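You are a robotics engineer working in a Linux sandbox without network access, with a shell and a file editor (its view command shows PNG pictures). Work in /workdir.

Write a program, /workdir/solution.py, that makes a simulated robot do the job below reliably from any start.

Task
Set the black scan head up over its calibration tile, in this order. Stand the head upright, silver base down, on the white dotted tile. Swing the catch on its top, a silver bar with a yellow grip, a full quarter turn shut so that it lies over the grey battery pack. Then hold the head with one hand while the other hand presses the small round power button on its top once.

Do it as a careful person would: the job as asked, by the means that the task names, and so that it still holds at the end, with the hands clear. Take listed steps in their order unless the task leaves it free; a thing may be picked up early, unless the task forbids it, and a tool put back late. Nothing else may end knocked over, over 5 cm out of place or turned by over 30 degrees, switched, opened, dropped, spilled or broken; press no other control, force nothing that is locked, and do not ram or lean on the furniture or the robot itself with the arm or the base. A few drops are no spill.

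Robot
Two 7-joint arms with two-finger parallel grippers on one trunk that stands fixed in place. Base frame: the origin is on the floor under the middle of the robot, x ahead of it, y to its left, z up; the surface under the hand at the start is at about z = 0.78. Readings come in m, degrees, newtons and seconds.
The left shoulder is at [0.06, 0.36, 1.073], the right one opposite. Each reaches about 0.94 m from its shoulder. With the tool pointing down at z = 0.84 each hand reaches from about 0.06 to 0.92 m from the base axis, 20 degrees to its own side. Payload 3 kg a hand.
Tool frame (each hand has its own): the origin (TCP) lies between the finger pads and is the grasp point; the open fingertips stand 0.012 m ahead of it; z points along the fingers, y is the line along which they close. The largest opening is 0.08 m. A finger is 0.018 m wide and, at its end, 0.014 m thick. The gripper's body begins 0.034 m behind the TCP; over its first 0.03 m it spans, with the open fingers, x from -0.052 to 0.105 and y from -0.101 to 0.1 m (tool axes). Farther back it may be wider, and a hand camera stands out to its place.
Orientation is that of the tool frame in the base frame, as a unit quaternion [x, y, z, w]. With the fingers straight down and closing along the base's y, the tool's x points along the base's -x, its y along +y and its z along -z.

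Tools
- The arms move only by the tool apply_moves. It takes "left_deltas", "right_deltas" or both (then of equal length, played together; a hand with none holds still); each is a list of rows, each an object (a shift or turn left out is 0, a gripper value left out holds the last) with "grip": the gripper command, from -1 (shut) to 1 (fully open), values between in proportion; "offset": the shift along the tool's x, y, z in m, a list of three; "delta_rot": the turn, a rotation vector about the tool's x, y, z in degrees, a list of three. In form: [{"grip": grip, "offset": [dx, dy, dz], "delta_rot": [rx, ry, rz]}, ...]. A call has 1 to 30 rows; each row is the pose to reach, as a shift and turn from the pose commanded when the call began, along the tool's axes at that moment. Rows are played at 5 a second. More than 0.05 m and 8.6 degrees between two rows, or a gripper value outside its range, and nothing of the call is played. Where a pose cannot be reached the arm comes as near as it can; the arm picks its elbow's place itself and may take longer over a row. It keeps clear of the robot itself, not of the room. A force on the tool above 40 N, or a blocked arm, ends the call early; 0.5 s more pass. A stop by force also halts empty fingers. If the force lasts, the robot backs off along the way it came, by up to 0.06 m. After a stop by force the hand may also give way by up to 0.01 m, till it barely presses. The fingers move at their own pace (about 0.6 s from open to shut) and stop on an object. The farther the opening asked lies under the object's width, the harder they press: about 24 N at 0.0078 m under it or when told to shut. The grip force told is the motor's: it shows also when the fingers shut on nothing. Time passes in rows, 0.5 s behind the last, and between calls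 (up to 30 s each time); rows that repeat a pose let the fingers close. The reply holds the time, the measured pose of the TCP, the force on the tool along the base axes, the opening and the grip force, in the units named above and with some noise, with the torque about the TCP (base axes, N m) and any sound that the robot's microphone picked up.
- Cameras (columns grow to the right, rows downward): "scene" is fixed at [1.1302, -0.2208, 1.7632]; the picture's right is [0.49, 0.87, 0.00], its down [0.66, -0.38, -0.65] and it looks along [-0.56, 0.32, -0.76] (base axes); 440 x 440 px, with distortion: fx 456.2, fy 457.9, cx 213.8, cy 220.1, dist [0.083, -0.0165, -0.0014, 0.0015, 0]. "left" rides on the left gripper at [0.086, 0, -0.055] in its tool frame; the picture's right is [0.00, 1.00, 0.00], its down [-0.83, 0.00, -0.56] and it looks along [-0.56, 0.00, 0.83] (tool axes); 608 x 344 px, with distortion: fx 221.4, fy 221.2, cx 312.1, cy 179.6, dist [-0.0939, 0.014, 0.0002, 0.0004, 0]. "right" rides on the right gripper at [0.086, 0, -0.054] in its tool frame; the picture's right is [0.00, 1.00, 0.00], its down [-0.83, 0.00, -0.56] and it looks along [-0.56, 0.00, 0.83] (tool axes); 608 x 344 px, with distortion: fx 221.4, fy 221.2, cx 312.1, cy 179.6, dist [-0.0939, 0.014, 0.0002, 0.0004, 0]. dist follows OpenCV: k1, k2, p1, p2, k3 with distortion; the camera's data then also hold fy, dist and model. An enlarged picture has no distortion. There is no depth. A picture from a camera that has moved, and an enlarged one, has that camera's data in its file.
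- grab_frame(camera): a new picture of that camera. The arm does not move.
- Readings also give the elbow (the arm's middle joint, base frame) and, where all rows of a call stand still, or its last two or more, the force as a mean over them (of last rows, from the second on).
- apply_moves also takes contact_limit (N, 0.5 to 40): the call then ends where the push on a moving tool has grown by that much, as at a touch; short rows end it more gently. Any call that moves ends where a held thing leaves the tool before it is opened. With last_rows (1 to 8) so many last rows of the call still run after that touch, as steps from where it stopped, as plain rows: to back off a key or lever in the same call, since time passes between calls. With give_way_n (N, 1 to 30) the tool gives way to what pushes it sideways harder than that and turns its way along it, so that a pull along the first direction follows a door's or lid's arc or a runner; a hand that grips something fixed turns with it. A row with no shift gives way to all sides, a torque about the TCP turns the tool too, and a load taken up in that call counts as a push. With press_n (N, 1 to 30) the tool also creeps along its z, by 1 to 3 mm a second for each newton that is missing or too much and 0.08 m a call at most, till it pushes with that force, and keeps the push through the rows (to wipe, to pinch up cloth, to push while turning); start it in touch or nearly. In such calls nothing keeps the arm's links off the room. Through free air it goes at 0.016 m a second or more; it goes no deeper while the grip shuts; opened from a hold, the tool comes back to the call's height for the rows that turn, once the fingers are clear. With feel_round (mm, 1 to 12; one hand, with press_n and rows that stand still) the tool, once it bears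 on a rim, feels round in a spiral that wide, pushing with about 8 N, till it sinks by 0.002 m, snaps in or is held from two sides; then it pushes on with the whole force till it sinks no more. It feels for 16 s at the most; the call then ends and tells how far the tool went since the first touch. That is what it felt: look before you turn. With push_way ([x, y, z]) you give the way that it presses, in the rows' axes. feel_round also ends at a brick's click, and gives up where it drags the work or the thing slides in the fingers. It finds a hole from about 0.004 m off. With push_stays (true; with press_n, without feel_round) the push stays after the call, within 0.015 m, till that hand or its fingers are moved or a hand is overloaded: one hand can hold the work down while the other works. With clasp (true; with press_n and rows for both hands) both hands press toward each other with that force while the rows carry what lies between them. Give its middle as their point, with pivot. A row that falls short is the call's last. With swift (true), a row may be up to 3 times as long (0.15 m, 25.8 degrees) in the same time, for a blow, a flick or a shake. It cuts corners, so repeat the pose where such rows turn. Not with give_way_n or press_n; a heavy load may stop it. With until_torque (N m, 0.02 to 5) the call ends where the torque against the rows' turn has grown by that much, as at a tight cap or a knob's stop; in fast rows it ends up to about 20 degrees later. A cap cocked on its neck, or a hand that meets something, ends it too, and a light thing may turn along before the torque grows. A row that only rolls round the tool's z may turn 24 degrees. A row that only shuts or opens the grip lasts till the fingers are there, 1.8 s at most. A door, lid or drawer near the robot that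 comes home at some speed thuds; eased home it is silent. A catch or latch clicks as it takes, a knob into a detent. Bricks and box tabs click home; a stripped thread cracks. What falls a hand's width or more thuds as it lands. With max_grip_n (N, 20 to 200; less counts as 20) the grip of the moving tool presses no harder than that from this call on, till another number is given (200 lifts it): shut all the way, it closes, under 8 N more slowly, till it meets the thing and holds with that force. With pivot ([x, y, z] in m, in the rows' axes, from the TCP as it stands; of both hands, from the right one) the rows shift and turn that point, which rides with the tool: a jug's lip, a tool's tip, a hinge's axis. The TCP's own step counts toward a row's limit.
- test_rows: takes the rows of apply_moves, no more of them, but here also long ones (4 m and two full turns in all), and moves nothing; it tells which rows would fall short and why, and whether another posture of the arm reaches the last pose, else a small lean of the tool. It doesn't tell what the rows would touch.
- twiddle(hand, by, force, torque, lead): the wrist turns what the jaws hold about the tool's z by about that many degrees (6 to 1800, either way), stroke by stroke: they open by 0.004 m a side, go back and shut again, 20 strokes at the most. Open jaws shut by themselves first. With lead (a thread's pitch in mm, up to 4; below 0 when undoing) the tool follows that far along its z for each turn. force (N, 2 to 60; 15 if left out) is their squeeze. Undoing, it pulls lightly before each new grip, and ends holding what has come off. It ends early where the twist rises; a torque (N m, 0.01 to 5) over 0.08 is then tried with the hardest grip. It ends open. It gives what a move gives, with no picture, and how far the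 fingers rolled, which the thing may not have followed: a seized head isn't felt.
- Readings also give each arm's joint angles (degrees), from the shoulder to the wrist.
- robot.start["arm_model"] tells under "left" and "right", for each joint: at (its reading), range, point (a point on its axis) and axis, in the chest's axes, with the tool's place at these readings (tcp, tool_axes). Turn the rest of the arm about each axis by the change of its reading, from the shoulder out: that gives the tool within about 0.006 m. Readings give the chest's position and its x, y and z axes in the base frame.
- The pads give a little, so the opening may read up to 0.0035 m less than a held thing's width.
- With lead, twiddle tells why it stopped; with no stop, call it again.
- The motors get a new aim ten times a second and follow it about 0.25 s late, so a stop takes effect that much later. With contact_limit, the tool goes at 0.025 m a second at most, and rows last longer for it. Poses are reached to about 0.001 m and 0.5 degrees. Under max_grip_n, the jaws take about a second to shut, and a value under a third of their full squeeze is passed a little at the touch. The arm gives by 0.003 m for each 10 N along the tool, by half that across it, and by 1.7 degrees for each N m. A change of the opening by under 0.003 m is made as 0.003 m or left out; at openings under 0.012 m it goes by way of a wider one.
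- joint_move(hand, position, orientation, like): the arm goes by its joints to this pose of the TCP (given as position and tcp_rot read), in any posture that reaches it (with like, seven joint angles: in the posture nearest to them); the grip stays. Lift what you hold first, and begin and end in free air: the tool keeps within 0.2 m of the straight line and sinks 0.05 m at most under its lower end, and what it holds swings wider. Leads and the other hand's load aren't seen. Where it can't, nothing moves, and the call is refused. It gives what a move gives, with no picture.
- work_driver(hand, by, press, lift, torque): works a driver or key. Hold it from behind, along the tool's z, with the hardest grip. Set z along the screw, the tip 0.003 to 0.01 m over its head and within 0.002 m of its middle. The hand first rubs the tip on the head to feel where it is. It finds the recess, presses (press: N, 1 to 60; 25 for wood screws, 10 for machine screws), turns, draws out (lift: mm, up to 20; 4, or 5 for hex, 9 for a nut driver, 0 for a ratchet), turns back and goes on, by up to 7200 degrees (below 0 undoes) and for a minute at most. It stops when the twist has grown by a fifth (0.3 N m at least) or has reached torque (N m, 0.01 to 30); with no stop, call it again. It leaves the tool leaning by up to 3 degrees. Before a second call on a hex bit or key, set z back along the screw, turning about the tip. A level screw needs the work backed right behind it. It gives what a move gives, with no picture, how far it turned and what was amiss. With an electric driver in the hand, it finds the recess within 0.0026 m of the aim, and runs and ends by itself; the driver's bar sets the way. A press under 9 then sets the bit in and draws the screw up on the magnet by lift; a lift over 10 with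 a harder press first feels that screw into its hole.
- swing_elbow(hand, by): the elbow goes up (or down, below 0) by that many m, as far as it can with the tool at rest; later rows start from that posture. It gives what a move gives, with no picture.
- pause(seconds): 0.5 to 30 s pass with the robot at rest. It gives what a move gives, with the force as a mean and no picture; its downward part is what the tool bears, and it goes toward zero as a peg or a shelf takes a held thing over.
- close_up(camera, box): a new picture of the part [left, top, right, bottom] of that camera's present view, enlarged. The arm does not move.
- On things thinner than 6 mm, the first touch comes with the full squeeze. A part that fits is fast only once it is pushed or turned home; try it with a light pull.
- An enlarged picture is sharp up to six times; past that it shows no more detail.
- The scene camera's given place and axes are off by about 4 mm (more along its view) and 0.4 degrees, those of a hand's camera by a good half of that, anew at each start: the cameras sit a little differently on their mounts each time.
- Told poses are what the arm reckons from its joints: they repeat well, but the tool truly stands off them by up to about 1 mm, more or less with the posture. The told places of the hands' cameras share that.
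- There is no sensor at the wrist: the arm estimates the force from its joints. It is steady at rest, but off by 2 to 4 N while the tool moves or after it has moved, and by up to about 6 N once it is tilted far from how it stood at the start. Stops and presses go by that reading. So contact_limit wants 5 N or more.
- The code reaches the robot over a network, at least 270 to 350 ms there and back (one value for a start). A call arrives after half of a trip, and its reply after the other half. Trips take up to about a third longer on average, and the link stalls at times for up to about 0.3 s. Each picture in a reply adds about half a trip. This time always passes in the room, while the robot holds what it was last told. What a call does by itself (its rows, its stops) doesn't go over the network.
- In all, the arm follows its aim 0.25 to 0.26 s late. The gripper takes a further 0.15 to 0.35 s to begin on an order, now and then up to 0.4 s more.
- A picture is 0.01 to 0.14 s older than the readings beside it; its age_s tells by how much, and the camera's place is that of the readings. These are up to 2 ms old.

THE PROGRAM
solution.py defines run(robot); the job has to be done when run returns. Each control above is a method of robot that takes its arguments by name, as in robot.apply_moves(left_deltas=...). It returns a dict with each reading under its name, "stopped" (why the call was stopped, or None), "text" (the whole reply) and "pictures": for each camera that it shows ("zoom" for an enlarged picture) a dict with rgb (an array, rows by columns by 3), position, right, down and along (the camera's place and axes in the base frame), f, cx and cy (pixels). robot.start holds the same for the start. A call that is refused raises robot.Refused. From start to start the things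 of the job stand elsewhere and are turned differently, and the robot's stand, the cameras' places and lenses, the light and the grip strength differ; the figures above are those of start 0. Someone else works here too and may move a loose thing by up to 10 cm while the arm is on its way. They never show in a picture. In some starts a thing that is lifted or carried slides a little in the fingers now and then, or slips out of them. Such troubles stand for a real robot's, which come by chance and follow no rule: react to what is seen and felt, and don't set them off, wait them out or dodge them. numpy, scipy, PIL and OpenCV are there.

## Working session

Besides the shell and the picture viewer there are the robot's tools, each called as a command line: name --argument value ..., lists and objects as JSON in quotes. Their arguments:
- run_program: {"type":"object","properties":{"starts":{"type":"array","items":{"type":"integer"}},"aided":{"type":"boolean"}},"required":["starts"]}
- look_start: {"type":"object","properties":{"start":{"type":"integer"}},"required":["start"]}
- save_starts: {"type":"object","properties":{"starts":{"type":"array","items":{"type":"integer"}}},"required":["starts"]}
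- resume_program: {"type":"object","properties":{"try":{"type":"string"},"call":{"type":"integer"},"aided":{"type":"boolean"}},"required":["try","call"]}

Start 0 reads:
clock: 0.0
left_position: [0.5178, 0.1588, 1.2711]
left_tcp_rot: [0.0, 1.0, 0.0, 0.0]
left_ft_force: [0.0, 0.0, 0.0]
left_wrist_torque: [0.0, 0.0, 0.0]
left_opening: 0.08
left_grip_force: 0.0
left_joint angles: [17.7, -9.8, 5.4, 100.2, 0.9, 89.6, 23.0]
left_elbow: [0.0829, 0.3438, 1.3983]
right_position: [0.5174, -0.1984, 1.2401]
right_tcp_rot: [-0.001, 1.0, -0.002, 0.0]
right_ft_force: [0.0, 0.0, 0.0]
right_wrist_torque: [0.0, 0.0, 0.0]
right_opening: 0.08
right_grip_force: 0.0
right_joint angles: [10.4, -13.5, 8.0, 108.4, 1.6, 84.9, 17.9]
right_elbow: [0.0641, -0.3481, 1.399]
chest position: [-0.0, 0.0, 1.0729]
chest axes: [[1.0, 0.0, 0.0], [0.0, 1.0, 0.0], [0.0, 0.0, 1.0]]
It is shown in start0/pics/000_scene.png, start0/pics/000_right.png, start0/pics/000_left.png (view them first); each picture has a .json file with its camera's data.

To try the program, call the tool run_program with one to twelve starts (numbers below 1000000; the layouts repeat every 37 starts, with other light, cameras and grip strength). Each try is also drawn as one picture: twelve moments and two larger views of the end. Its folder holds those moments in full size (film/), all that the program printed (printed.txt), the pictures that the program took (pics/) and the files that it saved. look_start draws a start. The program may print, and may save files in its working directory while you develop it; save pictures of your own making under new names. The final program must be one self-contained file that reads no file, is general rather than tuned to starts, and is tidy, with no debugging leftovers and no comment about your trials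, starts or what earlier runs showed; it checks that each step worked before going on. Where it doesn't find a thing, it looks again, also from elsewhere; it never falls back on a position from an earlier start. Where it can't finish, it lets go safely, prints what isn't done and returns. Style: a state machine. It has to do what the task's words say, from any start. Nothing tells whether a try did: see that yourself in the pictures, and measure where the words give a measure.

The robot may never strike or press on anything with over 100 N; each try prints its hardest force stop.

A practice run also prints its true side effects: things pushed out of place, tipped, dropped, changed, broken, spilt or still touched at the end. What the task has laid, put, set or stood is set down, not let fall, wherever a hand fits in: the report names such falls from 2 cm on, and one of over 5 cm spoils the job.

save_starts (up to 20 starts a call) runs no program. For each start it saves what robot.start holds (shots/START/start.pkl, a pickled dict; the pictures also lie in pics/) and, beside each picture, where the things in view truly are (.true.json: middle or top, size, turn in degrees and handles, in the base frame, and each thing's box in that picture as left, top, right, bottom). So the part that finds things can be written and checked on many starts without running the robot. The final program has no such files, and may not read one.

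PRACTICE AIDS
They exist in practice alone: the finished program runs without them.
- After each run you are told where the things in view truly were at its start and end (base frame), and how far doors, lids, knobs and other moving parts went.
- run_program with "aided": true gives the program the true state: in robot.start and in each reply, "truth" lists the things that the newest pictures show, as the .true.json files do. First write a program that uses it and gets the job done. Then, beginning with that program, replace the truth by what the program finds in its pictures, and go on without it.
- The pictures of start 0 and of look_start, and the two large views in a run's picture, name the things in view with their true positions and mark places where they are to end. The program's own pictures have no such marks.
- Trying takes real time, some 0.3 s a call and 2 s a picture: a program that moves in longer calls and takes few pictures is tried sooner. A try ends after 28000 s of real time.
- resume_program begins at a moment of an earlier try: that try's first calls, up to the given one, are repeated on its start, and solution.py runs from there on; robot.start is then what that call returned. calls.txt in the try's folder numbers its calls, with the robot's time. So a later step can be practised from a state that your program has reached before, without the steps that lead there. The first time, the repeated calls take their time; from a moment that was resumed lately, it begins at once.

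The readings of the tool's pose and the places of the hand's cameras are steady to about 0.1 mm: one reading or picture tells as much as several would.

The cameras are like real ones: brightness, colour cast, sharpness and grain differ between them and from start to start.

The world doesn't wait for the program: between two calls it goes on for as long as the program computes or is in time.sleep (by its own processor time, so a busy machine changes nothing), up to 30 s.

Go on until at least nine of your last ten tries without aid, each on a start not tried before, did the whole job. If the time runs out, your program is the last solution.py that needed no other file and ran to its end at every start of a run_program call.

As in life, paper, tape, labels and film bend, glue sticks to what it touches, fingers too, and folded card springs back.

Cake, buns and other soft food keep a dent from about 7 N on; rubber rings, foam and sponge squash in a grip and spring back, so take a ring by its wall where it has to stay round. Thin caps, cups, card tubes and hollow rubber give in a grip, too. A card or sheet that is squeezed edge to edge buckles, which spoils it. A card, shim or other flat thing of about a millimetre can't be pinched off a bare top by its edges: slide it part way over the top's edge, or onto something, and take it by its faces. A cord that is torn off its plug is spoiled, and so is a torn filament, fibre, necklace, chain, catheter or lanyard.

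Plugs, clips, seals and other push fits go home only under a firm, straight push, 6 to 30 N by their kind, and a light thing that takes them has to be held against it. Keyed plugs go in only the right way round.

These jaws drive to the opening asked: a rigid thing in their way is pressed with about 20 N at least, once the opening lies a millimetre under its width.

```bash
cd /workdir; ls -laR . | head -50; cat start0/pics/*.json; nproc; python3 -c "import cv2, scipy, numpy; print(cv2.__version__, scipy.__version__, numpy.__version__)"
```

```text
.:
total 16
drwxr-xr-x  4 agent agent 4096 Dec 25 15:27 .
drwxr-xr-x 22 root  root  4096 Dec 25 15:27 ..
drwxr-xr-x  2 agent agent 4096 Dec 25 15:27 pics
drwxr-xr-x  3 agent agent 4096 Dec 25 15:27 start0

./pics:
total 8
drwxr-xr-x 2 agent agent 4096 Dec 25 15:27 .
drwxr-xr-x 4 agent agent 4096 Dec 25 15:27 ..

./start0:
total 12
drwxr-xr-x 3 agent agent 4096 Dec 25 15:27 .
drwxr-xr-x 4 agent agent 4096 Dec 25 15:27 ..
drwxr-xr-x 2 agent agent 4096 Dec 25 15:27 pics

./start0/pics:
total 984
drwxr-xr-x 2 agent agent   4096 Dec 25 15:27 .
drwxr-xr-x 3 agent agent   4096 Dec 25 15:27 ..
-rw-r--r-- 1 agent agent    274 Jan  1  1970 000_left.json
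-rw-r--r-- 1 agent agent 352975 Jan  1  1970 000_left.png
-rw-r--r-- 1 agent agent    272 Jan  1  1970 000_right.json
-rw-r--r-- 1 agent agent 346443 Jan  1  1970 000_right.png
-rw-r--r-- 1 agent agent    275 Jan  1  1970 000_scene.json
-rw-r--r-- 1 agent agent 281771 Jan  1  1970 000_scene.png
{"position": [0.4325, 0.1585, 1.3263], "right": [-0.0007, 1.0, -0.0009], "down": [0.8267, 0.0011, 0.5627], "along": [0.5627, -0.0004, -0.8267], "f": 221.4, "cx": 312.1, "cy": 179.6, "fy": 221.2, "dist": [-0.0939, 0.014, 0.0002, 0.0004, 0], "model": "radial", "age_s": 0.024}{"position": [0.432, -0.198, 1.295], "right": [-0.0022, 1.0, -0.0046], "down": [0.8263, 0.0045, 0.5633], "along": [0.5633, -0.0027, -0.8263], "f": 221.4, "cx": 312.1, "cy": 179.6, "fy": 221.2, "dist": [-0.0939, 0.014, 0.0002, 0.0004, 0], "model": "radial", "age_s": 0.041}{"position": [1.1302, -0.2208, 1.7632], "right": [0.4925, 0.8703, 0.0], "down": [0.6649, -0.3763, -0.6452], "along": [-0.5615, 0.3178, -0.764], "f": 456.2, "cx": 213.8, "cy": 220.1, "fy": 457.9, "dist": [0.083, -0.0165, -0.0014, 0.0015, 0], "model": "radial", "age_s": 0.021}2
4.12.0 1.16.1 2.3.5
```

View /workdir/start0/pics/000_scene.png

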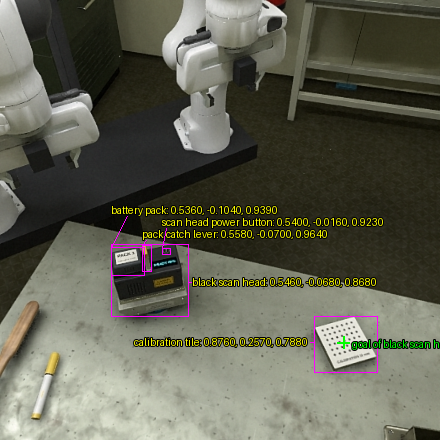

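View /workdir/start0/pics/000_right.png

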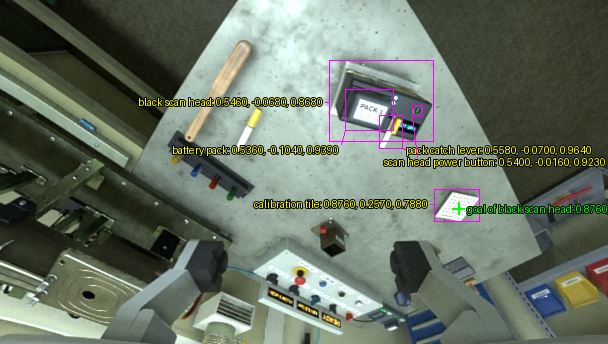

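View /workdir/start0/pics/000_left.png

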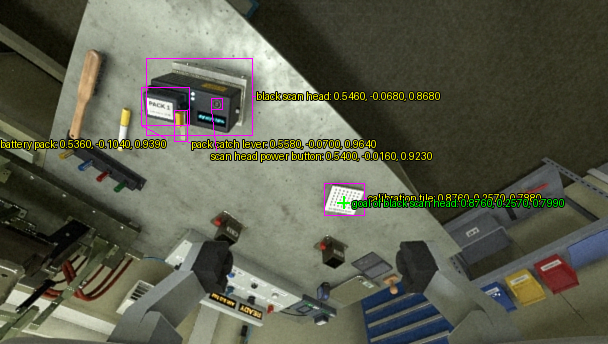

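save_starts --starts '[0,1,2,3,4,5,6,7,8,9,10,11,12,13,14,15,16,17,18,19]'

```text
shots/0: start.pkl, pics/000_scene.true.json, pics/000_right.true.json, pics/000_left.true.json
shots/1: start.pkl, pics/000_scene.true.json, pics/000_right.true.json, pics/000_left.true.json
shots/2: start.pkl, pics/000_scene.true.json, pics/000_right.true.json, pics/000_left.true.json
shots/3: start.pkl, pics/000_scene.true.json, pics/000_right.true.json, pics/000_left.true.json
shots/4: start.pkl, pics/000_scene.true.json, pics/000_right.true.json, pics/000_left.true.json
shots/5: start.pkl, pics/000_scene.true.json, pics/000_right.true.json, pics/000_left.true.json
shots/6: start.pkl, pics/000_scene.true.json, pics/000_right.true.json, pics/000_left.true.json
shots/7: start.pkl, pics/000_scene.true.json, pics/000_right.true.json, pics/000_left.true.json
shots/8: start.pkl, pics/000_scene.true.json, pics/000_right.true.json, pics/000_left.true.json
shots/9: start.pkl, pics/000_scene.true.json, pics/000_right.true.json, pics/000_left.true.json
shots/10: start.pkl, pics/000_scene.true.json, pics/000_right.true.json, pics/000_left.true.json
shots/11: start.pkl, pics/000_scene.true.json, pics/000_right.true.json, pics/000_left.true.json
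shots/12: start.pkl, pics/000_scene.true.json, pics/000_right.true.json, pics/000_left.true.json
shots/13: start.pkl, pics/000_scene.true.json, pics/000_right.true.json, pics/000_left.true.json
shots/14: start.pkl, pics/000_scene.true.json, pics/000_right.true.json, pics/000_left.true.json
shots/15: start.pkl, pics/000_scene.true.json, pics/000_right.true.json, pics/000_left.true.json
shots/16: start.pkl, pics/000_scene.true.json, pics/000_right.true.json, pics/000_left.true.json
shots/17: start.pkl, pics/000_scene.true.json, pics/000_right.true.json, pics/000_left.true.json
shots/18: start.pkl, pics/000_scene.true.json, pics/000_right.true.json, pics/000_left.true.json
shots/19: start.pkl, pics/000_scene.true.json, pics/000_right.true.json, pics/000_left.true.json
```

```bash
cd /workdir; ls -R shots/0; cat shots/0/pics/*.true.json; python3 -c "
import pickle
s=pickle.load(open('shots/0/start.pkl','rb'))
for k,v in s.items():
    if k=='pictures':
        for c,p in v.items(): print(c,{a:(b if a!='rgb' else b.shape) for a,b in p.items()})
    else: print(k,repr(v))
"
```

```text
shots/0:
pics
start.pkl

shots/0/pics:
000_left.json
000_left.png
000_left.true.json
000_right.json
000_right.png
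000_right.true.json
000_scene.json
000_scene.png
000_scene.true.json
{"time_s": 0.0, "things": [{"name": "black scan head", "centre": [0.546, -0.068, 0.868], "size": [0.163, 0.108, 0.177], "yaw": 75.0, "tilt": 0, "foot_top_z": [0.78, 0.957], "box": [146, 58, 252, 135]}, {"name": "calibration tile", "centre": [0.876, 0.257, 0.788], "size": [0.1, 0.1, 0.016], "yaw": 77.0, "tilt": 0, "foot_top_z": [0.78, 0.796], "box": [324, 183, 364, 215]}, {"name": "pack catch lever", "centre": [0.558, -0.07, 0.964], "handles": [[0.549, -0.067, 0.969]], "moves": "turns", "axis": [0.0, 0.0, 1.0], "pivot": [0.546, -0.066, 0.959], "now": 90.0, "shut_open": [0.0, 90.0], "box": [174, 110, 187, 141]}, {"name": "scan head power button", "centre": [0.54, -0.016, 0.923], "handles": [[0.54, -0.016, 0.924]], "moves": "slides", "axis": [0.0, 0.0, -1.0], "now": -0.0, "shut_open": [0.0, 0.002], "box": [211, 98, 222, 109]}, {"name": "battery pack", "centre": [0.536, -0.104, 0.939], "size": [0.065, 0.046, 0.034], "yaw": 75.0, "tilt": 0, "foot_top_z": [0.922, 0.956], "box": [141, 87, 189, 125]}]}{"time_s": 0.0, "things": [{"name": "black scan head", "centre": [0.546, -0.068, 0.868], "size": [0.163, 0.108, 0.177], "yaw": 75.0, "tilt": 0, "foot_top_z": [0.78, 0.957], "box": [329, 60, 433, 141]}, {"name": "calibration tile", "centre": [0.876, 0.257, 0.788], "size": [0.1, 0.1, 0.016], "yaw": 77.0, "tilt": 0, "foot_top_z": [0.78, 0.796], "box": [434, 189, 479, 221]}, {"name": "pack catch lever", "centre": [0.558, -0.07, 0.964], "handles": [[0.549, -0.067, 0.969]], "moves": "turns", "axis": [0.0, 0.0, 1.0], "pivot": [0.546, -0.066, 0.959], "now": 90.0, "shut_open": [0.0, 90.0], "box": [379, 115, 402, 148]}, {"name": "scan head power button", "centre": [0.54, -0.016, 0.923], "handles": [[0.54, -0.016, 0.924]], "moves":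 "slides", "axis": [0.0, 0.0, -1.0], "now": -0.0, "shut_open": [0.0, 0.002], "box": [412, 105, 422, 116]}, {"name": "battery pack", "centre": [0.536, -0.104, 0.939], "size": [0.065, 0.046, 0.034], "yaw": 75.0, "tilt": 0, "foot_top_z": [0.922, 0.956], "box": [345, 89, 393, 130]}]}{"time_s": 0.0, "things": [{"name": "black scan head", "centre": [0.546, -0.068, 0.868], "size": [0.163, 0.108, 0.177], "yaw": 75.0, "tilt": 0, "foot_top_z": [0.78, 0.957], "box": [111, 244, 188, 316]}, {"name": "calibration tile", "centre": [0.876, 0.257, 0.788], "size": [0.1, 0.1, 0.016], "yaw": 77.0, "tilt": 0, "foot_top_z": [0.78, 0.796], "box": [314, 316, 377, 372]}, {"name": "pack catch lever", "centre": [0.558, -0.07, 0.964], "handles": [[0.549, -0.067, 0.969]], "moves": "turns", "axis": [0.0, 0.0, 1.0], "pivot": [0.546, -0.066, 0.959], "now": 90.0, "shut_open": [0.0, 90.0], "box": [142, 245, 151, 271]}, {"name": "scan head power button", "centre": [0.54, -0.016, 0.923], "handles": [[0.54, -0.016, 0.924]], "moves": "slides", "axis": [0.0, 0.0, -1.0], "now": -0.0, "shut_open": [0.0, 0.002], "box": [162, 248, 170, 254]}, {"name": "battery pack", "centre": [0.536, -0.104, 0.939], "size": [0.065, 0.046, 0.034], "yaw": 75.0, "tilt": 0, "foot_top_z": [0.922, 0.956], "box": [111, 247, 144, 275]}]}stopped None
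text 'clock: 0.0\nleft_position: [0.5178, 0.1588, 1.2711]\nleft_tcp_rot: [0.0, 1.0, 0.0, 0.0]\nleft_ft_force: [0.0, 0.0, 0.0]\nleft_wrist_torque: [0.0, 0.0, 0.0]\nleft_opening: 0.08\nleft_grip_force: 0.0\nleft_joint angles: [17.7, -9.8, 5.4, 100.2, 0.9, 89.6, 23.0]\nleft_elbow: [0.0829, 0.3438, 1.3983]\nright_position: [0.5174, -0.1984, 1.2401]\nright_tcp_rot: [-0.001, 1.0, -0.002, 0.0]\nright_ft_force: [0.0, 0.0, 0.0]\nright_wrist_torque: [0.0, 0.0, 0.0]\nright_opening: 0.08\nright_grip_force: 0.0\nright_joint angles: [10.4, -13.5, 8.0, 108.4, 1.6, 84.9, 17.9]\nright_elbow: [0.0641, -0.3481, 1.399]\nchest position: [-0.0, 0.0, 1.0729]\nchest axes: [[1.0, 0.0, 0.0], [0.0, 1.0, 0.0], [0.0, 0.0, 1.0]]'
clock 0.0
left_position [0.5178, 0.1588, 1.2711]
left_tcp_rot [0.0, 1.0, 0.0, 0.0]
left_ft_force [0.0, 0.0, 0.0]
left_wrist_torque [0.0, 0.0, 0.0]
left_opening 0.08
left_grip_force 0.0
left_joint angles [17.7, -9.8, 5.4, 100.2, 0.9, 89.6, 23.0]
left_elbow [0.0829, 0.3438, 1.3983]
right_position [0.5174, -0.1984, 1.2401]
right_tcp_rot [-0.001, 1.0, -0.002, 0.0]
right_ft_force [0.0, 0.0, 0.0]
right_wrist_torque [0.0, 0.0, 0.0]
right_opening 0.08
right_grip_force 0.0
right_joint angles [10.4, -13.5, 8.0, 108.4, 1.6, 84.9, 17.9]
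right_elbow [0.0641, -0.3481, 1.399]
chest position [-0.0, 0.0, 1.0729]
chest axes [[1.0, 0.0, 0.0], [0.0, 1.0, 0.0], [0.0, 0.0, 1.0]]
scene {'position': array([ 1.1302, -0.2208,  1.7632]), 'right': array([0.4925, 0.8703, 0.    ]), 'down': array([ 0.6649, -0.3763, -0.6452]), 'along': array([-0.5615,  0.3178, -0.764 ]), 'f': 456.2, 'cx': 213.8, 'cy': 220.1, 'fy': 457.9, 'dist': array([ 0.083 , -0.0165, -0.0014,  0.0015,  0.    ]), 'model': 'radial', 'age_s': 0.021, 'rgb': (440, 440, 3)}
right {'position': array([ 0.432, -0.198,  1.295]), 'right': array([-0.0022,  1.    , -0.0046]), 'down': array([0.8263, 0.0045, 0.5633]), 'along': array([ 0.5633, -0.0027, -0.8263]), 'f': 221.4, 'cx': 312.1, 'cy': 179.6, 'fy': 221.2, 'dist': array([-0.0939,  0.014 ,  0.0002,  0.0004,  0.    ]), 'model': 'radial', 'age_s': 0.041, 'rgb': (344, 608, 3)}
left {'position': array([0.4325, 0.1585, 1.3263]), 'right': array([-7.e-04,  1.e+00, -9.e-04]), 'down': array([0.8267, 0.0011, 0.5627]), 'along': array([ 5.627e-01, -4.000e-04, -8.267e-01]), 'f': 221.4, 'cx': 312.1, 'cy': 179.6, 'fy': 221.2, 'dist': array([-0.0939,  0.014 ,  0.0002,  0.0004,  0.    ]), 'model': 'radial', 'age_s': 0.024, 'rgb': (344, 608, 3)}
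arm_model {'left': {'at': [17.66, -9.84, 5.4, 100.21, 0.93, 89.58, 23.01], 'range': [[-164.0, 164.0], [-99.0, 99.0], [-164.0, 164.0], [6.0, 174.0], [-164.0, 164.0], [-33.0, 179.0], [-209.0, 119.0]], 'point': [[0.06, 0.36, 0.0], [0.06, 0.36, 0.0], [0.0085, 0.3764, 0.3114], [0.0833, 0.3444, 0.3254], [0.4369, 0.1931, 0.4051], [0.4369, 0.1931, 0.4051], [0.5179, 0.1588, 0.2981]], 'axis': [[0.0, 0.0, -1.0], [0.3033, 0.9529, 0.0], [0.1628, -0.0518, -0.9853], [0.3903, 0.9206, 0.0161], [-0.9207, 0.3902, 0.0072], [0.3902, 0.9207, -0.0002], [-0.0001, 0.0002, 1.0]], 'slides': [False, False, False, False, False, False, False], 'tcp': [0.5179, 0.1587, 0.1981], 'tool_axes': [[-1.0, -0.0008, -0.0001], [-0.0008, 1.0, -0.0002], [0.0001, -0.0002, -1.0]]}, 'right': {'at': [10.41, -13.47, 7.95, 108.45, 1.63, 84.94, 17.89], 'range': [[-164.0, 164.0], [-99.0, 99.0], [-164.0, 164.0], [6.0, 174.0], [-164.0, 164.0], [-33.0, 179.0], [-209.0, 119.0]], 'point': [[0.06, -0.36, 0.0], [0.06, -0.36, 0.0], [-0.0124, -0.3733, 0.3073], [0.0637, -0.3477, 0.3263], [0.4337, -0.2248, 0.3743], [0.4337, -0.2248, 0.3743], [0.5174, -0.198, 0.2673]], 'axis': [[0.0, 0.0, 1.0], [-0.1807, 0.9835, 0.0], [-0.229, -0.0421, 0.9725], [-0.3113, 0.9498, -0.0322], [0.9474, 0.3075, -0.0889], [-0.3091, 0.951, -0.0038], [0.0005, -0.0038, -1.0]], 'slides': [False, False, False, False, False, False, False], 'tcp': [0.5175, -0.1984, 0.1673], 'tool_axes': [[-1.0, -0.002, -0.0005], [-0.002, 1.0, -0.0038], [0.0005, -0.0038, -1.0]]}}
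```

save_starts --starts '[20,21,22,23,24,25,26,27,28,29,30,31,32,33,34,35,36,37,38,39]'

```text
shots/20: start.pkl, pics/000_scene.true.json, pics/000_right.true.json, pics/000_left.true.json
shots/21: start.pkl, pics/000_scene.true.json, pics/000_right.true.json, pics/000_left.true.json
shots/22: start.pkl, pics/000_scene.true.json, pics/000_right.true.json, pics/000_left.true.json
shots/23: start.pkl, pics/000_scene.true.json, pics/000_right.true.json, pics/000_left.true.json
shots/24: start.pkl, pics/000_scene.true.json, pics/000_right.true.json, pics/000_left.true.json
shots/25: start.pkl, pics/000_scene.true.json, pics/000_right.true.json, pics/000_left.true.json
shots/26: start.pkl, pics/000_scene.true.json, pics/000_right.true.json, pics/000_left.true.json
shots/27: start.pkl, pics/000_scene.true.json, pics/000_right.true.json, pics/000_left.true.json
shots/28: start.pkl, pics/000_scene.true.json, pics/000_right.true.json, pics/000_left.true.json
shots/29: start.pkl, pics/000_scene.true.json, pics/000_right.true.json, pics/000_left.true.json
shots/30: start.pkl, pics/000_scene.true.json, pics/000_right.true.json, pics/000_left.true.json
shots/31: start.pkl, pics/000_scene.true.json, pics/000_right.true.json, pics/000_left.true.json
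shots/32: start.pkl, pics/000_scene.true.json, pics/000_right.true.json, pics/000_left.true.json
shots/33: start.pkl, pics/000_scene.true.json, pics/000_right.true.json, pics/000_left.true.json
shots/34: start.pkl, pics/000_scene.true.json, pics/000_right.true.json, pics/000_left.true.json
shots/35: start.pkl, pics/000_scene.true.json, pics/000_right.true.json, pics/000_left.true.json
shots/36: start.pkl, pics/000_scene.true.json, pics/000_right.true.json, pics/000_left.true.json
shots/37: start.pkl, pics/000_scene.true.json, pics/000_right.true.json, pics/000_left.true.json
shots/38: start.pkl, pics/000_scene.true.json, pics/000_right.true.json, pics/000_left.true.json
shots/39: start.pkl, pics/000_scene.true.json, pics/000_right.true.json, pics/000_left.true.json
```

```bash
cd /workdir; mkdir -p dev; cat > dev/summ.py <<'E'
import json,pickle,glob,os
import numpy as np
from PIL import Image
for i in sorted(int(x) for x in os.listdir('shots')):
    T={}
    vis={}
    for c in ['scene','left','right']:
        for t in json.load(open(f'shots/{i}/pics/000_{c}.true.json'))['things']:
            T[t['name']]=t; vis.setdefault(t['name'],[]).append(c[0])
    s=pickle.load(open(f'shots/{i}/start.pkl','rb'))
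    h=T.get('black scan head',{});t=T.get('calibration tile',{});l=T.get('pack catch lever',{})
    print(i,h.get('centre'),h.get('size'),h.get('yaw'),h.get('tilt'),h.get('foot_top_z'),'|',t.get('centre'),t.get('yaw'),t.get('size'),'|',l.get('now'),l.get('axis'),''.join(vis.get('black scan head',[])),''.join(vis.get('calibration tile',[])), [k for k in T if k not in ('black scan head','calibration tile','pack catch lever','scan head power button','battery pack')])
E
python3 dev/summ.py
```

```text
0 [0.546, -0.068, 0.868] [0.163, 0.108, 0.177] 75.0 0 [0.78, 0.957] | [0.876, 0.257, 0.788] 77.0 [0.1, 0.1, 0.016] | 90.0 [0.0, 0.0, 1.0] slr slr []
1 [0.595, -0.052, 0.868] [0.163, 0.108, 0.177] 142.0 0 [0.78, 0.957] | [0.684, 0.228, 0.788] 78.0 [0.1, 0.1, 0.016] | 90.0 [0.0, 0.0, 1.0] slr slr ['wire brush', 'marker pen']
2 [0.52, 0.064, 0.868] [0.163, 0.108, 0.177] -77.0 0 [0.78, 0.957] | [0.779, 0.351, 0.788] -55.0 [0.1, 0.1, 0.016] | 90.0 [0.0, 0.0, 1.0] slr slr []
3 [0.387, 0.344, 0.868] [0.163, 0.108, 0.177] 60.0 0 [0.78, 0.957] | [0.527, 0.894, 0.788] 179.0 [0.1, 0.1, 0.016] | 90.0 [0.0, 0.0, 1.0] slr slr []
4 [0.769, -0.042, 0.868] [0.163, 0.108, 0.177] -14.0 0 [0.78, 0.957] | [0.882, 0.156, 0.788] -65.0 [0.1, 0.1, 0.016] | 90.0 [0.0, 0.0, 1.0] slr slr ['wire brush']
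5 [0.646, 0.12, 0.868] [0.163, 0.108, 0.177] 85.0 0 [0.78, 0.957] | [0.938, 0.095, 0.788] 136.0 [0.1, 0.1, 0.016] | 90.0 [0.0, 0.0, 1.0] slr slr []
6 [0.509, -0.122, 0.868] [0.163, 0.108, 0.177] 166.0 0 [0.78, 0.957] | [0.837, 0.259, 0.788] -82.0 [0.1, 0.1, 0.016] | 90.0 [0.0, 0.0, 1.0] slr slr []
7 [0.47, -0.096, 0.868] [0.163, 0.108, 0.177] -75.0 0 [0.78, 0.957] | [0.666, 0.122, 0.788] -21.0 [0.1, 0.1, 0.016] | 90.0 [0.0, 0.0, 1.0] slr slr []
8 [0.641, 0.103, 0.868] [0.163, 0.108, 0.177] 19.0 0 [0.78, 0.957] | [0.771, 0.268, 0.788] 28.0 [0.1, 0.1, 0.016] | 90.0 [0.0, 0.0, 1.0] slr slr []
9 [0.506, -0.021, 0.868] [0.163, 0.108, 0.177] 40.0 0 [0.78, 0.957] | [0.728, 0.129, 0.788] -101.0 [0.1, 0.1, 0.016] | 90.0 [0.0, 0.0, 1.0] slr slr []
10 [0.604, -0.008, 0.868] [0.163, 0.108, 0.177] 62.0 0 [0.78, 0.957] | [0.682, 0.199, 0.788] -56.0 [0.1, 0.1, 0.016] | 90.0 [0.0, 0.0, 1.0] slr slr []
11 [0.691, -0.137, 0.868] [0.163, 0.108, 0.177] -111.0 0 [0.78, 0.957] | [0.739, 0.141, 0.788] -18.0 [0.1, 0.1, 0.016] | 90.0 [0.0, 0.0, 1.0] slr slr ['near clamp arm']
12 [0.502, 0.016, 0.868] [0.163, 0.108, 0.177] 150.0 0 [0.78, 0.957] | [0.823, 0.168, 0.788] -165.0 [0.1, 0.1, 0.016] | 90.0 [0.0, 0.0, 1.0] slr slr []
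13 [0.479, -0.008, 0.868] [0.163, 0.108, 0.177] -49.0 0 [0.78, 0.957] | [0.68, 0.235, 0.788] -53.0 [0.1, 0.1, 0.016] | 90.0 [0.0, 0.0, 1.0] slr slr []
14 [0.744, -0.19, 0.868] [0.163, 0.108, 0.177] -72.0 0 [0.78, 0.957] | [0.783, -0.005, 0.788] -50.0 [0.1, 0.1, 0.016] | 90.0 [0.0, 0.0, 1.0] slr slr []
15 [0.737, -0.121, 0.868] [0.163, 0.108, 0.177] 115.0 0 [0.78, 0.957] | [0.807, 0.059, 0.788] 82.0 [0.1, 0.1, 0.016] | 90.0 [0.0, 0.0, 1.0] slr slr ['wire brush']
16 [0.461, -0.078, 0.868] [0.163, 0.108, 0.177] 65.0 0 [0.78, 0.957] | [0.881, 0.273, 0.788] -37.0 [0.1, 0.1, 0.016] | 90.0 [0.0, 0.0, 1.0] slr slr []
17 [0.485, 0.089, 0.868] [0.163, 0.108, 0.177] 21.0 0 [0.78, 0.957] | [0.795, 0.037, 0.788] 25.0 [0.1, 0.1, 0.016] | 90.0 [0.0, 0.0, 1.0] slr slr []
18 [0.529, -0.209, 0.868] [0.163, 0.108, 0.177] -111.0 0 [0.78, 0.957] | [0.74, 0.193, 0.788] -153.0 [0.1, 0.1, 0.016] | 90.0 [0.0, 0.0, 1.0] slr slr []
19 [0.525, -0.025, 0.868] [0.163, 0.108, 0.177] 19.0 0 [0.78, 0.957] | [0.728, 0.064, 0.788] -122.0 [0.1, 0.1, 0.016] | 90.0 [0.0, 0.0, 1.0] slr slr []
20 [0.628, -0.065, 0.868] [0.163, 0.108, 0.177] 31.0 0 [0.78, 0.957] | [0.931, -0.084, 0.788] -77.0 [0.1, 0.1, 0.016] | 90.0 [0.0, 0.0, 1.0] slr slr []
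21 [0.529, -0.017, 0.868] [0.163, 0.108, 0.177] -59.0 0 [0.78, 0.957] | [0.883, 0.013, 0.788] -64.0 [0.1, 0.1, 0.016] | 90.0 [0.0, 0.0, 1.0] slr slr []
22 [0.906, -0.09, 0.868] [0.163, 0.108, 0.177] -51.0 0 [0.78, 0.957] | [0.655, 0.066, 0.788] 6.0 [0.1, 0.1, 0.016] | 90.0 [0.0, 0.0, 1.0] slr slr []
23 [0.634, -0.022, 0.868] [0.163, 0.108, 0.177] -7.0 0 [0.78, 0.957] | [0.865, -0.002, 0.788] 130.0 [0.1, 0.1, 0.016] | 90.0 [0.0, 0.0, 1.0] slr slr []
24 [0.545, 0.027, 0.868] [0.163, 0.108, 0.177] -72.0 0 [0.78, 0.957] | [0.815, 0.161, 0.788] -89.0 [0.1, 0.1, 0.016] | 90.0 [0.0, 0.0, 1.0] slr slr []
25 [0.723, -0.11, 0.868] [0.163, 0.108, 0.177] -147.0 0 [0.78, 0.957] | [0.803, 0.168, 0.788] -88.0 [0.1, 0.1, 0.016] | 90.0 [0.0, 0.0, 1.0] slr slr []
26 [0.657, -0.037, 0.868] [0.163, 0.108, 0.177] 159.0 0 [0.78, 0.957] | [0.882, 0.219, 0.788] 111.0 [0.1, 0.1, 0.016] | 90.0 [0.0, 0.0, 1.0] slr slr []
27 [0.791, -0.151, 0.868] [0.163, 0.108, 0.177] 44.0 0 [0.78, 0.957] | [0.767, 0.209, 0.788] 168.0 [0.1, 0.1, 0.016] | 90.0 [0.0, 0.0, 1.0] slr slr ['wire brush']
28 [0.577, -0.022, 0.868] [0.163, 0.108, 0.177] 134.0 0 [0.78, 0.957] | [0.783, 0.185, 0.788] -156.0 [0.1, 0.1, 0.016] | 90.0 [0.0, 0.0, 1.0] slr slr []
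29 [0.383, -0.115, 0.868] [0.163, 0.108, 0.177] -142.0 0 [0.78, 0.957] | [0.921, 0.211, 0.788] 48.0 [0.1, 0.1, 0.016] | 90.0 [0.0, 0.0, 1.0] slr slr []
30 [0.689, -0.082, 0.868] [0.163, 0.108, 0.177] -50.0 0 [0.78, 0.957] | [0.839, 0.296, 0.788] 49.0 [0.1, 0.1, 0.016] | 90.0 [0.0, 0.0, 1.0] slr slr ['wire brush']
31 [0.435, 0.241, 0.868] [0.163, 0.108, 0.177] -47.0 0 [0.78, 0.957] | [0.691, 0.525, 0.788] 170.0 [0.1, 0.1, 0.016] | 90.0 [0.0, 0.0, 1.0] slr slr []
32 [0.523, -0.023, 0.868] [0.163, 0.108, 0.177] -51.0 0 [0.78, 0.957] | [0.94, 0.18, 0.788] 147.0 [0.1, 0.1, 0.016] | 90.0 [0.0, 0.0, 1.0] slr slr ['wire brush', 'small go gauge pin']
33 [0.754, -0.086, 0.868] [0.163, 0.108, 0.177] -151.0 0 [0.78, 0.957] | [0.85, 0.065, 0.788] 54.0 [0.1, 0.1, 0.016] | 90.0 [0.0, 0.0, 1.0] slr slr []
34 [0.524, -0.005, 0.868] [0.163, 0.108, 0.177] 71.0 0 [0.78, 0.957] | [0.791, 0.134, 0.788] -43.0 [0.1, 0.1, 0.016] | 90.0 [0.0, 0.0, 1.0] slr slr []
35 [0.464, -0.069, 0.868] [0.163, 0.108, 0.177] -55.0 0 [0.78, 0.957] | [0.646, -0.014, 0.788] -98.0 [0.1, 0.1, 0.016] | 90.0 [0.0, 0.0, 1.0] slr slr []
36 [0.6, 0.034, 0.868] [0.163, 0.108, 0.177] 18.0 0 [0.78, 0.957] | [0.848, -0.112, 0.788] -152.0 [0.1, 0.1, 0.016] | 90.0 [0.0, 0.0, 1.0] slr slr []
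37 [0.546, -0.068, 0.868] [0.163, 0.108, 0.177] 75.0 0 [0.78, 0.957] | [0.876, 0.257, 0.788] 77.0 [0.1, 0.1, 0.016] | 90.0 [0.0, 0.0, 1.0] slr slr []
38 [0.595, -0.052, 0.868] [0.163, 0.108, 0.177] 142.0 0 [0.78, 0.957] | [0.684, 0.228, 0.788] 78.0 [0.1, 0.1, 0.016] | 90.0 [0.0, 0.0, 1.0] slr slr []
39 [0.52, 0.064, 0.868] [0.163, 0.108, 0.177] -77.0 0 [0.78, 0.957] | [0.779, 0.351, 0.788] -55.0 [0.1, 0.1, 0.016] | 90.0 [0.0, 0.0, 1.0] slr slr []
```

```bash
cd /workdir; cat > dev/sheet.py <<'E'
import pickle,sys
import numpy as np
from PIL import Image, ImageDraw
def sheet(ids,cam,cols,out):
    ims=[]
    for i in ids:
        s=pickle.load(open(f'shots/{i}/start.pkl','rb'))
        im=Image.fromarray(s['pictures'][cam]['rgb']); ImageDraw.Draw(im).text((3,3),str(i),fill=(255,0,0)); ims.append(im)
    w,h=ims[0].size
    W=Image.new('RGB',(w*cols,h*((len(ims)+cols-1)//cols)))
    for k,im in enumerate(ims): W.paste(im,((k%cols)*w,(k//cols)*h))
    W.save(out)
sheet(range(0,12),'scene',4,'dev/s0.png')
sheet(range(12,24),'scene',4,'dev/s1.png')
sheet(range(24,40),'scene',4,'dev/s2.png')
E
python3 dev/sheet.py; python3 - <<'E'
import pickle
import numpy as np
for i in range(40):
    s=pickle.load(open(f'/workdir/shots/{i}/start.pkl','rb'))
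    p=s['pictures']['scene']
    print(i,s['left_position'],s['right_position'],s['left_tcp_rot'],s['chest position'],p['position'],p['along'],p['f'],p['rgb'].shape, s['pictures']['left']['f'], s['pictures']['left']['rgb'].shape)
E
```

```text
0 [0.5178, 0.1588, 1.2711] [0.5174, -0.1984, 1.2401] [0.0, 1.0, 0.0, 0.0] [-0.0, 0.0, 1.0729] [ 1.1302 -0.2208  1.7632] [-0.5615  0.3178 -0.764 ] 456.2 (440, 440, 3) 221.4 (344, 608, 3)
1 [0.5318, 0.2541, 1.2209] [0.6212, -0.2569, 1.2256] [0.0, 1.0, 0.0, 0.001] [-0.0001, 0.0, 1.0728] [1.2827 0.2351 1.4718] [-0.8042 -0.2586 -0.5352] 417.7 (440, 440, 3) 221.4 (344, 608, 3)
2 [0.5596, 0.4102, 1.2659] [0.5176, -0.1126, 1.2609] [0.0, 1.0, 0.0, 0.0] [0.0001, -0.0001, 1.0732] [ 0.0623 -0.8894  1.4012] [ 0.3691  0.8881 -0.274 ] 593.8 (440, 440, 3) 221.4 (344, 608, 3)
3 [0.3907, 0.4929, 1.3043] [0.4826, 0.0492, 1.2281] [0.0, 1.0, 0.0, 0.0] [-0.0, -0.0, 1.0728] [0.8712 0.1201 1.8615] [-0.5055  0.3514 -0.7881] 396.9 (440, 440, 3) 221.4 (344, 608, 3)
4 [0.5612, 0.2776, 1.2585] [0.5877, -0.3041, 1.2481] [0.0, 1.0, 0.0, 0.0] [-0.0, 0.0001, 1.073] [0.8679 0.5435 1.7519] [-0.2548 -0.5799 -0.7738] 442.4 (440, 440, 3) 221.4 (344, 608, 3)
5 [0.43, 0.3432, 1.2996] [0.476, -0.096, 1.2848] [0.0, 1.0, 0.0, 0.0] [0.0, -0.0002, 1.0728] [0.8411 0.8554 1.5747] [-0.2382 -0.8105 -0.5351] 452.3 (440, 440, 3) 221.4 (344, 608, 3)
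6 [0.5384, 0.2077, 1.2826] [0.5367, -0.3056, 1.2747] [0.0, 1.0, 0.001, 0.0] [-0.0, -0.0002, 1.0732] [0.2295 1.0572 1.7067] [ 0.2875 -0.8069 -0.516 ] 573.0 (440, 440, 3) 221.4 (344, 608, 3)
7 [0.5441, 0.1315, 1.2864] [0.4568, -0.3, 1.3128] [0.002, 1.0, 0.0, 0.0] [-0.0001, 0.0, 1.0731] [ 0.1299 -0.3918  1.7041] [ 0.5349  0.3935 -0.7477] 593.8 (440, 440, 3) 221.4 (344, 608, 3)
8 [0.5466, 0.4184, 1.3032] [0.5094, -0.1378, 1.2797] [-0.001, 1.0, 0.001, -0.001] [0.0001, 0.0, 1.0731] [0.276  0.8101 1.5548] [ 0.3665 -0.7656 -0.5287] 570.9 (440, 440, 3) 221.4 (344, 608, 3)
9 [0.6143, 0.2309, 1.2301] [0.5713, -0.257, 1.3059] [0.0, 1.0, 0.0, 0.0] [-0.0, 0.0002, 1.0731] [1.4335 0.3177 1.829 ] [-0.7046 -0.2669 -0.6576] 555.4 (440, 440, 3) 221.4 (344, 608, 3)
10 [0.4915, 0.1956, 1.2586] [0.5035, -0.2163, 1.2363] [0.0, 1.0, 0.0, 0.0] [-0.0, 0.0, 1.073] [1.0293 0.5331 1.5347] [-0.5657 -0.5488 -0.6155] 418.2 (440, 440, 3) 221.4 (344, 608, 3)
11 [0.5883, 0.1029, 1.2602] [0.618, -0.3269, 1.2398] [0.0, 1.0, 0.0, 0.0] [0.0, 0.0001, 1.073] [0.2814 0.567  1.5431] [ 0.3977 -0.7019 -0.5909] 521.0 (440, 440, 3) 221.4 (344, 608, 3)
12 [0.6053, 0.3422, 1.2955] [0.4708, -0.1149, 1.2755] [-0.001, 1.0, 0.0, 0.001] [-0.0001, -0.0001, 1.0731] [1.4265 0.0472 1.9688] [-0.6635  0.0564 -0.7461] 531.7 (440, 440, 3) 221.4 (344, 608, 3)
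13 [0.4543, 0.1712, 1.2901] [0.4673, -0.2161, 1.2536] [0.0, 1.0, 0.0, 0.001] [0.0001, 0.0001, 1.0731] [ 0.398  -0.5854  1.5682] [ 0.018   0.7721 -0.6353] 572.1 (440, 440, 3) 221.4 (344, 608, 3)
14 [0.4681, 0.1285, 1.3196] [0.4459, -0.3288, 1.3153] [0.0, 1.0, 0.0, 0.0] [0.0001, -0.0, 1.0731] [ 0.1497 -0.6228  1.5563] [ 0.5407  0.6569 -0.5255] 589.3 (440, 440, 3) 221.4 (344, 608, 3)
15 [0.4671, 0.1319, 1.3181] [0.518, -0.3369, 1.236] [0.0, 1.0, 0.0, 0.0] [-0.0, -0.0001, 1.0731] [0.9758 0.6192 1.4667] [-0.423  -0.7476 -0.512 ] 439.5 (440, 440, 3) 221.4 (344, 608, 3)
16 [0.4616, 0.1491, 1.3114] [0.6048, -0.329, 1.3148] [0.001, 1.0, 0.0, 0.0] [-0.0, -0.0, 1.0729] [ 1.2786 -0.154   1.7491] [-0.6876  0.1527 -0.7098] 400.9 (440, 440, 3) 221.4 (344, 608, 3)
17 [0.4737, 0.2575, 1.315] [0.4605, -0.1521, 1.295] [0.0, 1.0, 0.0, 0.0] [0.0, 0.0001, 1.0731] [1.1232 0.2576 1.6919] [-0.6449 -0.1835 -0.7419] 377.4 (440, 440, 3) 221.4 (344, 608, 3)
18 [0.4719, 0.1112, 1.239] [0.4129, -0.3245, 1.2206] [-0.001, 1.0, 0.001, -0.001] [-0.0, -0.0001, 1.0731] [-0.3737  1.5046  2.2972] [ 0.4343 -0.7005 -0.5663] 593.8 (440, 440, 3) 221.4 (344, 608, 3)
19 [0.5447, 0.2693, 1.2753] [0.5067, -0.1767, 1.3109] [0.0, 1.0, 0.0, 0.0] [0.0, -0.0, 1.0731] [0.3999 0.7432 1.4674] [ 0.1352 -0.8843 -0.4469] 541.3 (440, 440, 3) 221.4 (344, 608, 3)
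20 [0.4572, 0.1623, 1.3081] [0.6155, -0.2544, 1.2546] [0.0, 1.0, 0.0, 0.0] [0.0001, -0.0001, 1.0731] [1.1896 0.612  1.9994] [-0.4307 -0.5041 -0.7486] 593.8 (440, 440, 3) 221.4 (344, 608, 3)
21 [0.4966, 0.1582, 1.3185] [0.5043, -0.2257, 1.2843] [-0.001, 1.0, 0.001, 0.0] [0.0001, -0.0001, 1.0731] [-2.0000e-03 -8.8260e-01  2.2932e+00] [ 0.3571  0.5612 -0.7467] 593.8 (440, 440, 3) 221.4 (344, 608, 3)
22 [0.4566, 0.1639, 1.2958] [0.566, -0.2601, 1.2963] [0.0, 1.0, 0.0, 0.0] [-0.0, 0.0, 1.0729] [ 0.6143 -0.6131  1.6661] [ 0.2192  0.7053 -0.6741] 593.8 (440, 440, 3) 221.4 (344, 608, 3)
23 [0.5444, 0.2019, 1.2906] [0.5629, -0.3072, 1.2857] [0.0, 1.0, 0.0, 0.0] [0.0, 0.0, 1.0731] [1.3737 0.4828 1.8756] [-0.6103 -0.3819 -0.694 ] 593.8 (440, 440, 3) 221.4 (344, 608, 3)
24 [0.5927, 0.3331, 1.2726] [0.5092, -0.1859, 1.3245] [0.0, 1.0, 0.0, 0.001] [0.0001, 0.0002, 1.073] [ 0.1971 -0.537   1.5155] [ 0.3854  0.7664 -0.5139] 579.6 (440, 440, 3) 221.4 (344, 608, 3)
25 [0.4936, 0.1997, 1.327] [0.4297, -0.2243, 1.3127] [0.001, 1.0, 0.001, 0.001] [-0.0001, 0.0001, 1.0729] [0.689  0.7694 1.4782] [-0.0429 -0.8719 -0.4879] 465.2 (440, 440, 3) 221.4 (344, 608, 3)
26 [0.4509, 0.1783, 1.321] [0.4972, -0.2011, 1.2223] [0.0, 1.0, -0.001, 0.001] [0.0001, -0.0002, 1.0731] [1.3013 0.2667 1.6432] [-0.6751 -0.2197 -0.7043] 376.1 (440, 440, 3) 221.4 (344, 608, 3)
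27 [0.6006, 0.216, 1.2318] [0.5477, -0.3177, 1.2387] [0.0, 1.0, 0.0, 0.0] [-0.0001, -0.0001, 1.073] [ 1.3724 -0.0597  1.5121] [-0.8224  0.0269 -0.5683] 481.4 (440, 440, 3) 221.4 (344, 608, 3)
28 [0.5927, 0.2137, 1.2469] [0.4951, -0.1703, 1.2873] [0.0, 1.0, 0.0, 0.0] [-0.0001, 0.0002, 1.0729] [0.3069 0.7045 1.533 ] [ 0.3094 -0.7899 -0.5295] 499.6 (440, 440, 3) 221.4 (344, 608, 3)
29 [0.5293, 0.115, 1.3014] [0.4748, -0.2685, 1.3019] [0.0, 1.0, 0.0, 0.0] [-0.0, -0.0001, 1.073] [0.1075 0.7621 1.5734] [ 0.4969 -0.7264 -0.4748] 481.8 (440, 440, 3) 221.4 (344, 608, 3)
30 [0.5616, 0.166, 1.3002] [0.6033, -0.2671, 1.236] [0.0, 1.0, 0.0, 0.0] [-0.0001, 0.0001, 1.0729] [ 0.2062 -0.4871  1.4823] [ 0.5947  0.586  -0.5505] 593.8 (440, 440, 3) 221.4 (344, 608, 3)
31 [0.4514, 0.5012, 1.2971] [0.4057, 0.0655, 1.3055] [0.0, 1.0, 0.0, 0.0] [0.0001, -0.0001, 1.0729] [ 0.3329 -0.305   1.6984] [ 0.0685  0.6825 -0.7276] 593.8 (440, 440, 3) 221.4 (344, 608, 3)
32 [0.6038, 0.2918, 1.2203] [0.5627, -0.2969, 1.2244] [0.0, 1.0, 0.0, 0.0] [0.0, 0.0002, 1.073] [ 0.0469 -0.6018  1.2333] [ 0.6366  0.751  -0.1753] 487.7 (440, 440, 3) 221.4 (344, 608, 3)
33 [0.4515, 0.1775, 1.3031] [0.5403, -0.2211, 1.2985] [0.0, 1.0, 0.0, -0.001] [-0.0002, 0.0001, 1.073] [0.0466 0.8309 1.7317] [ 0.5208 -0.6865 -0.5075] 593.8 (440, 440, 3) 221.4 (344, 608, 3)
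34 [0.5949, 0.3121, 1.2561] [0.4961, -0.2325, 1.2956] [0.0, 1.0, 0.0, 0.0] [0.0001, 0.0002, 1.0729] [ 0.9671 -0.2324  1.761 ] [-0.4818  0.3449 -0.8055] 497.7 (440, 440, 3) 221.4 (344, 608, 3)
35 [0.4679, 0.1263, 1.2896] [0.4405, -0.2036, 1.321] [0.002, 1.0, 0.001, -0.001] [-0.0001, 0.0, 1.0731] [ 0.177  -0.6869  1.453 ] [ 0.3058  0.842  -0.4444] 588.2 (440, 440, 3) 221.4 (344, 608, 3)
36 [0.6055, 0.3121, 1.2706] [0.5488, -0.1593, 1.2517] [0.0, 1.0, 0.0, -0.001] [-0.0, 0.0, 1.073] [ 1.1974 -0.1137  1.7037] [-0.6133  0.1871 -0.7673] 375.1 (440, 440, 3) 221.4 (344, 608, 3)
37 [0.4938, 0.1718, 1.2593] [0.5806, -0.2486, 1.2669] [0.0, 1.0, 0.0, 0.0] [-0.0002, 0.0001, 1.073] [0.9208 0.8242 1.496 ] [-0.2675 -0.8119 -0.519 ] 423.1 (440, 440, 3) 221.4 (344, 608, 3)
38 [0.5652, 0.219, 1.3085] [0.4497, -0.183, 1.3181] [0.0, 1.0, 0.0, 0.0] [-0.0001, 0.0, 1.0729] [1.2116 0.223  1.5583] [-0.7546 -0.1985 -0.6254] 408.6 (440, 440, 3) 221.4 (344, 608, 3)
39 [0.5017, 0.3079, 1.2435] [0.6229, -0.1096, 1.234] [0.0, 1.0, 0.0, 0.0] [-0.0, 0.0, 1.073] [ 0.1963 -0.6093  1.2322] [ 0.3939  0.9022 -0.1758] 521.5 (440, 440, 3) 221.4 (344, 608, 3)
```

View /workdir/dev/s0.png

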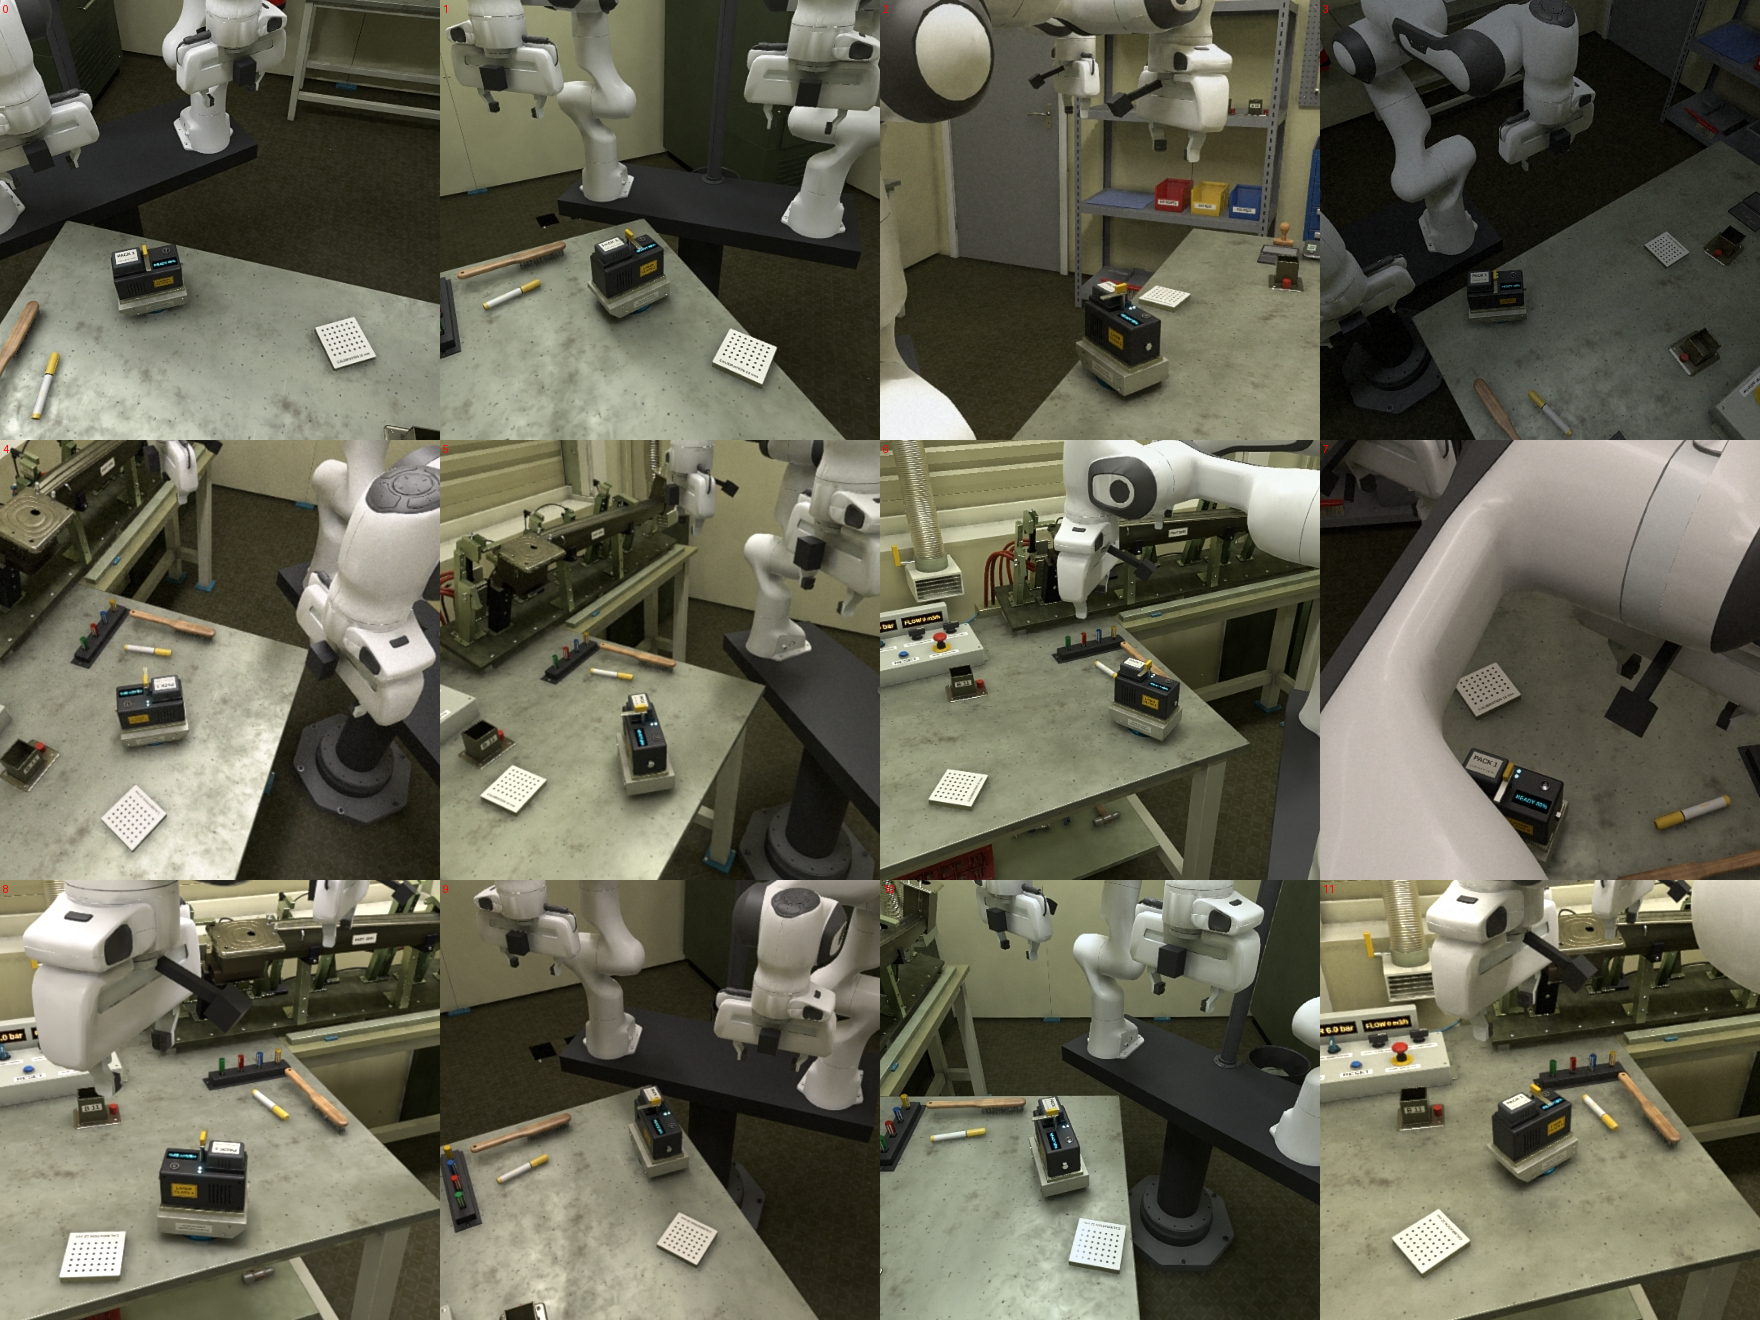

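```bash
cd /workdir; cat >> dev/sheet.py <<'E'
sheet(range(0,12),'left',3,'dev/l0.png')
E
python3 dev/sheet.py
```

```text
(no output)
```

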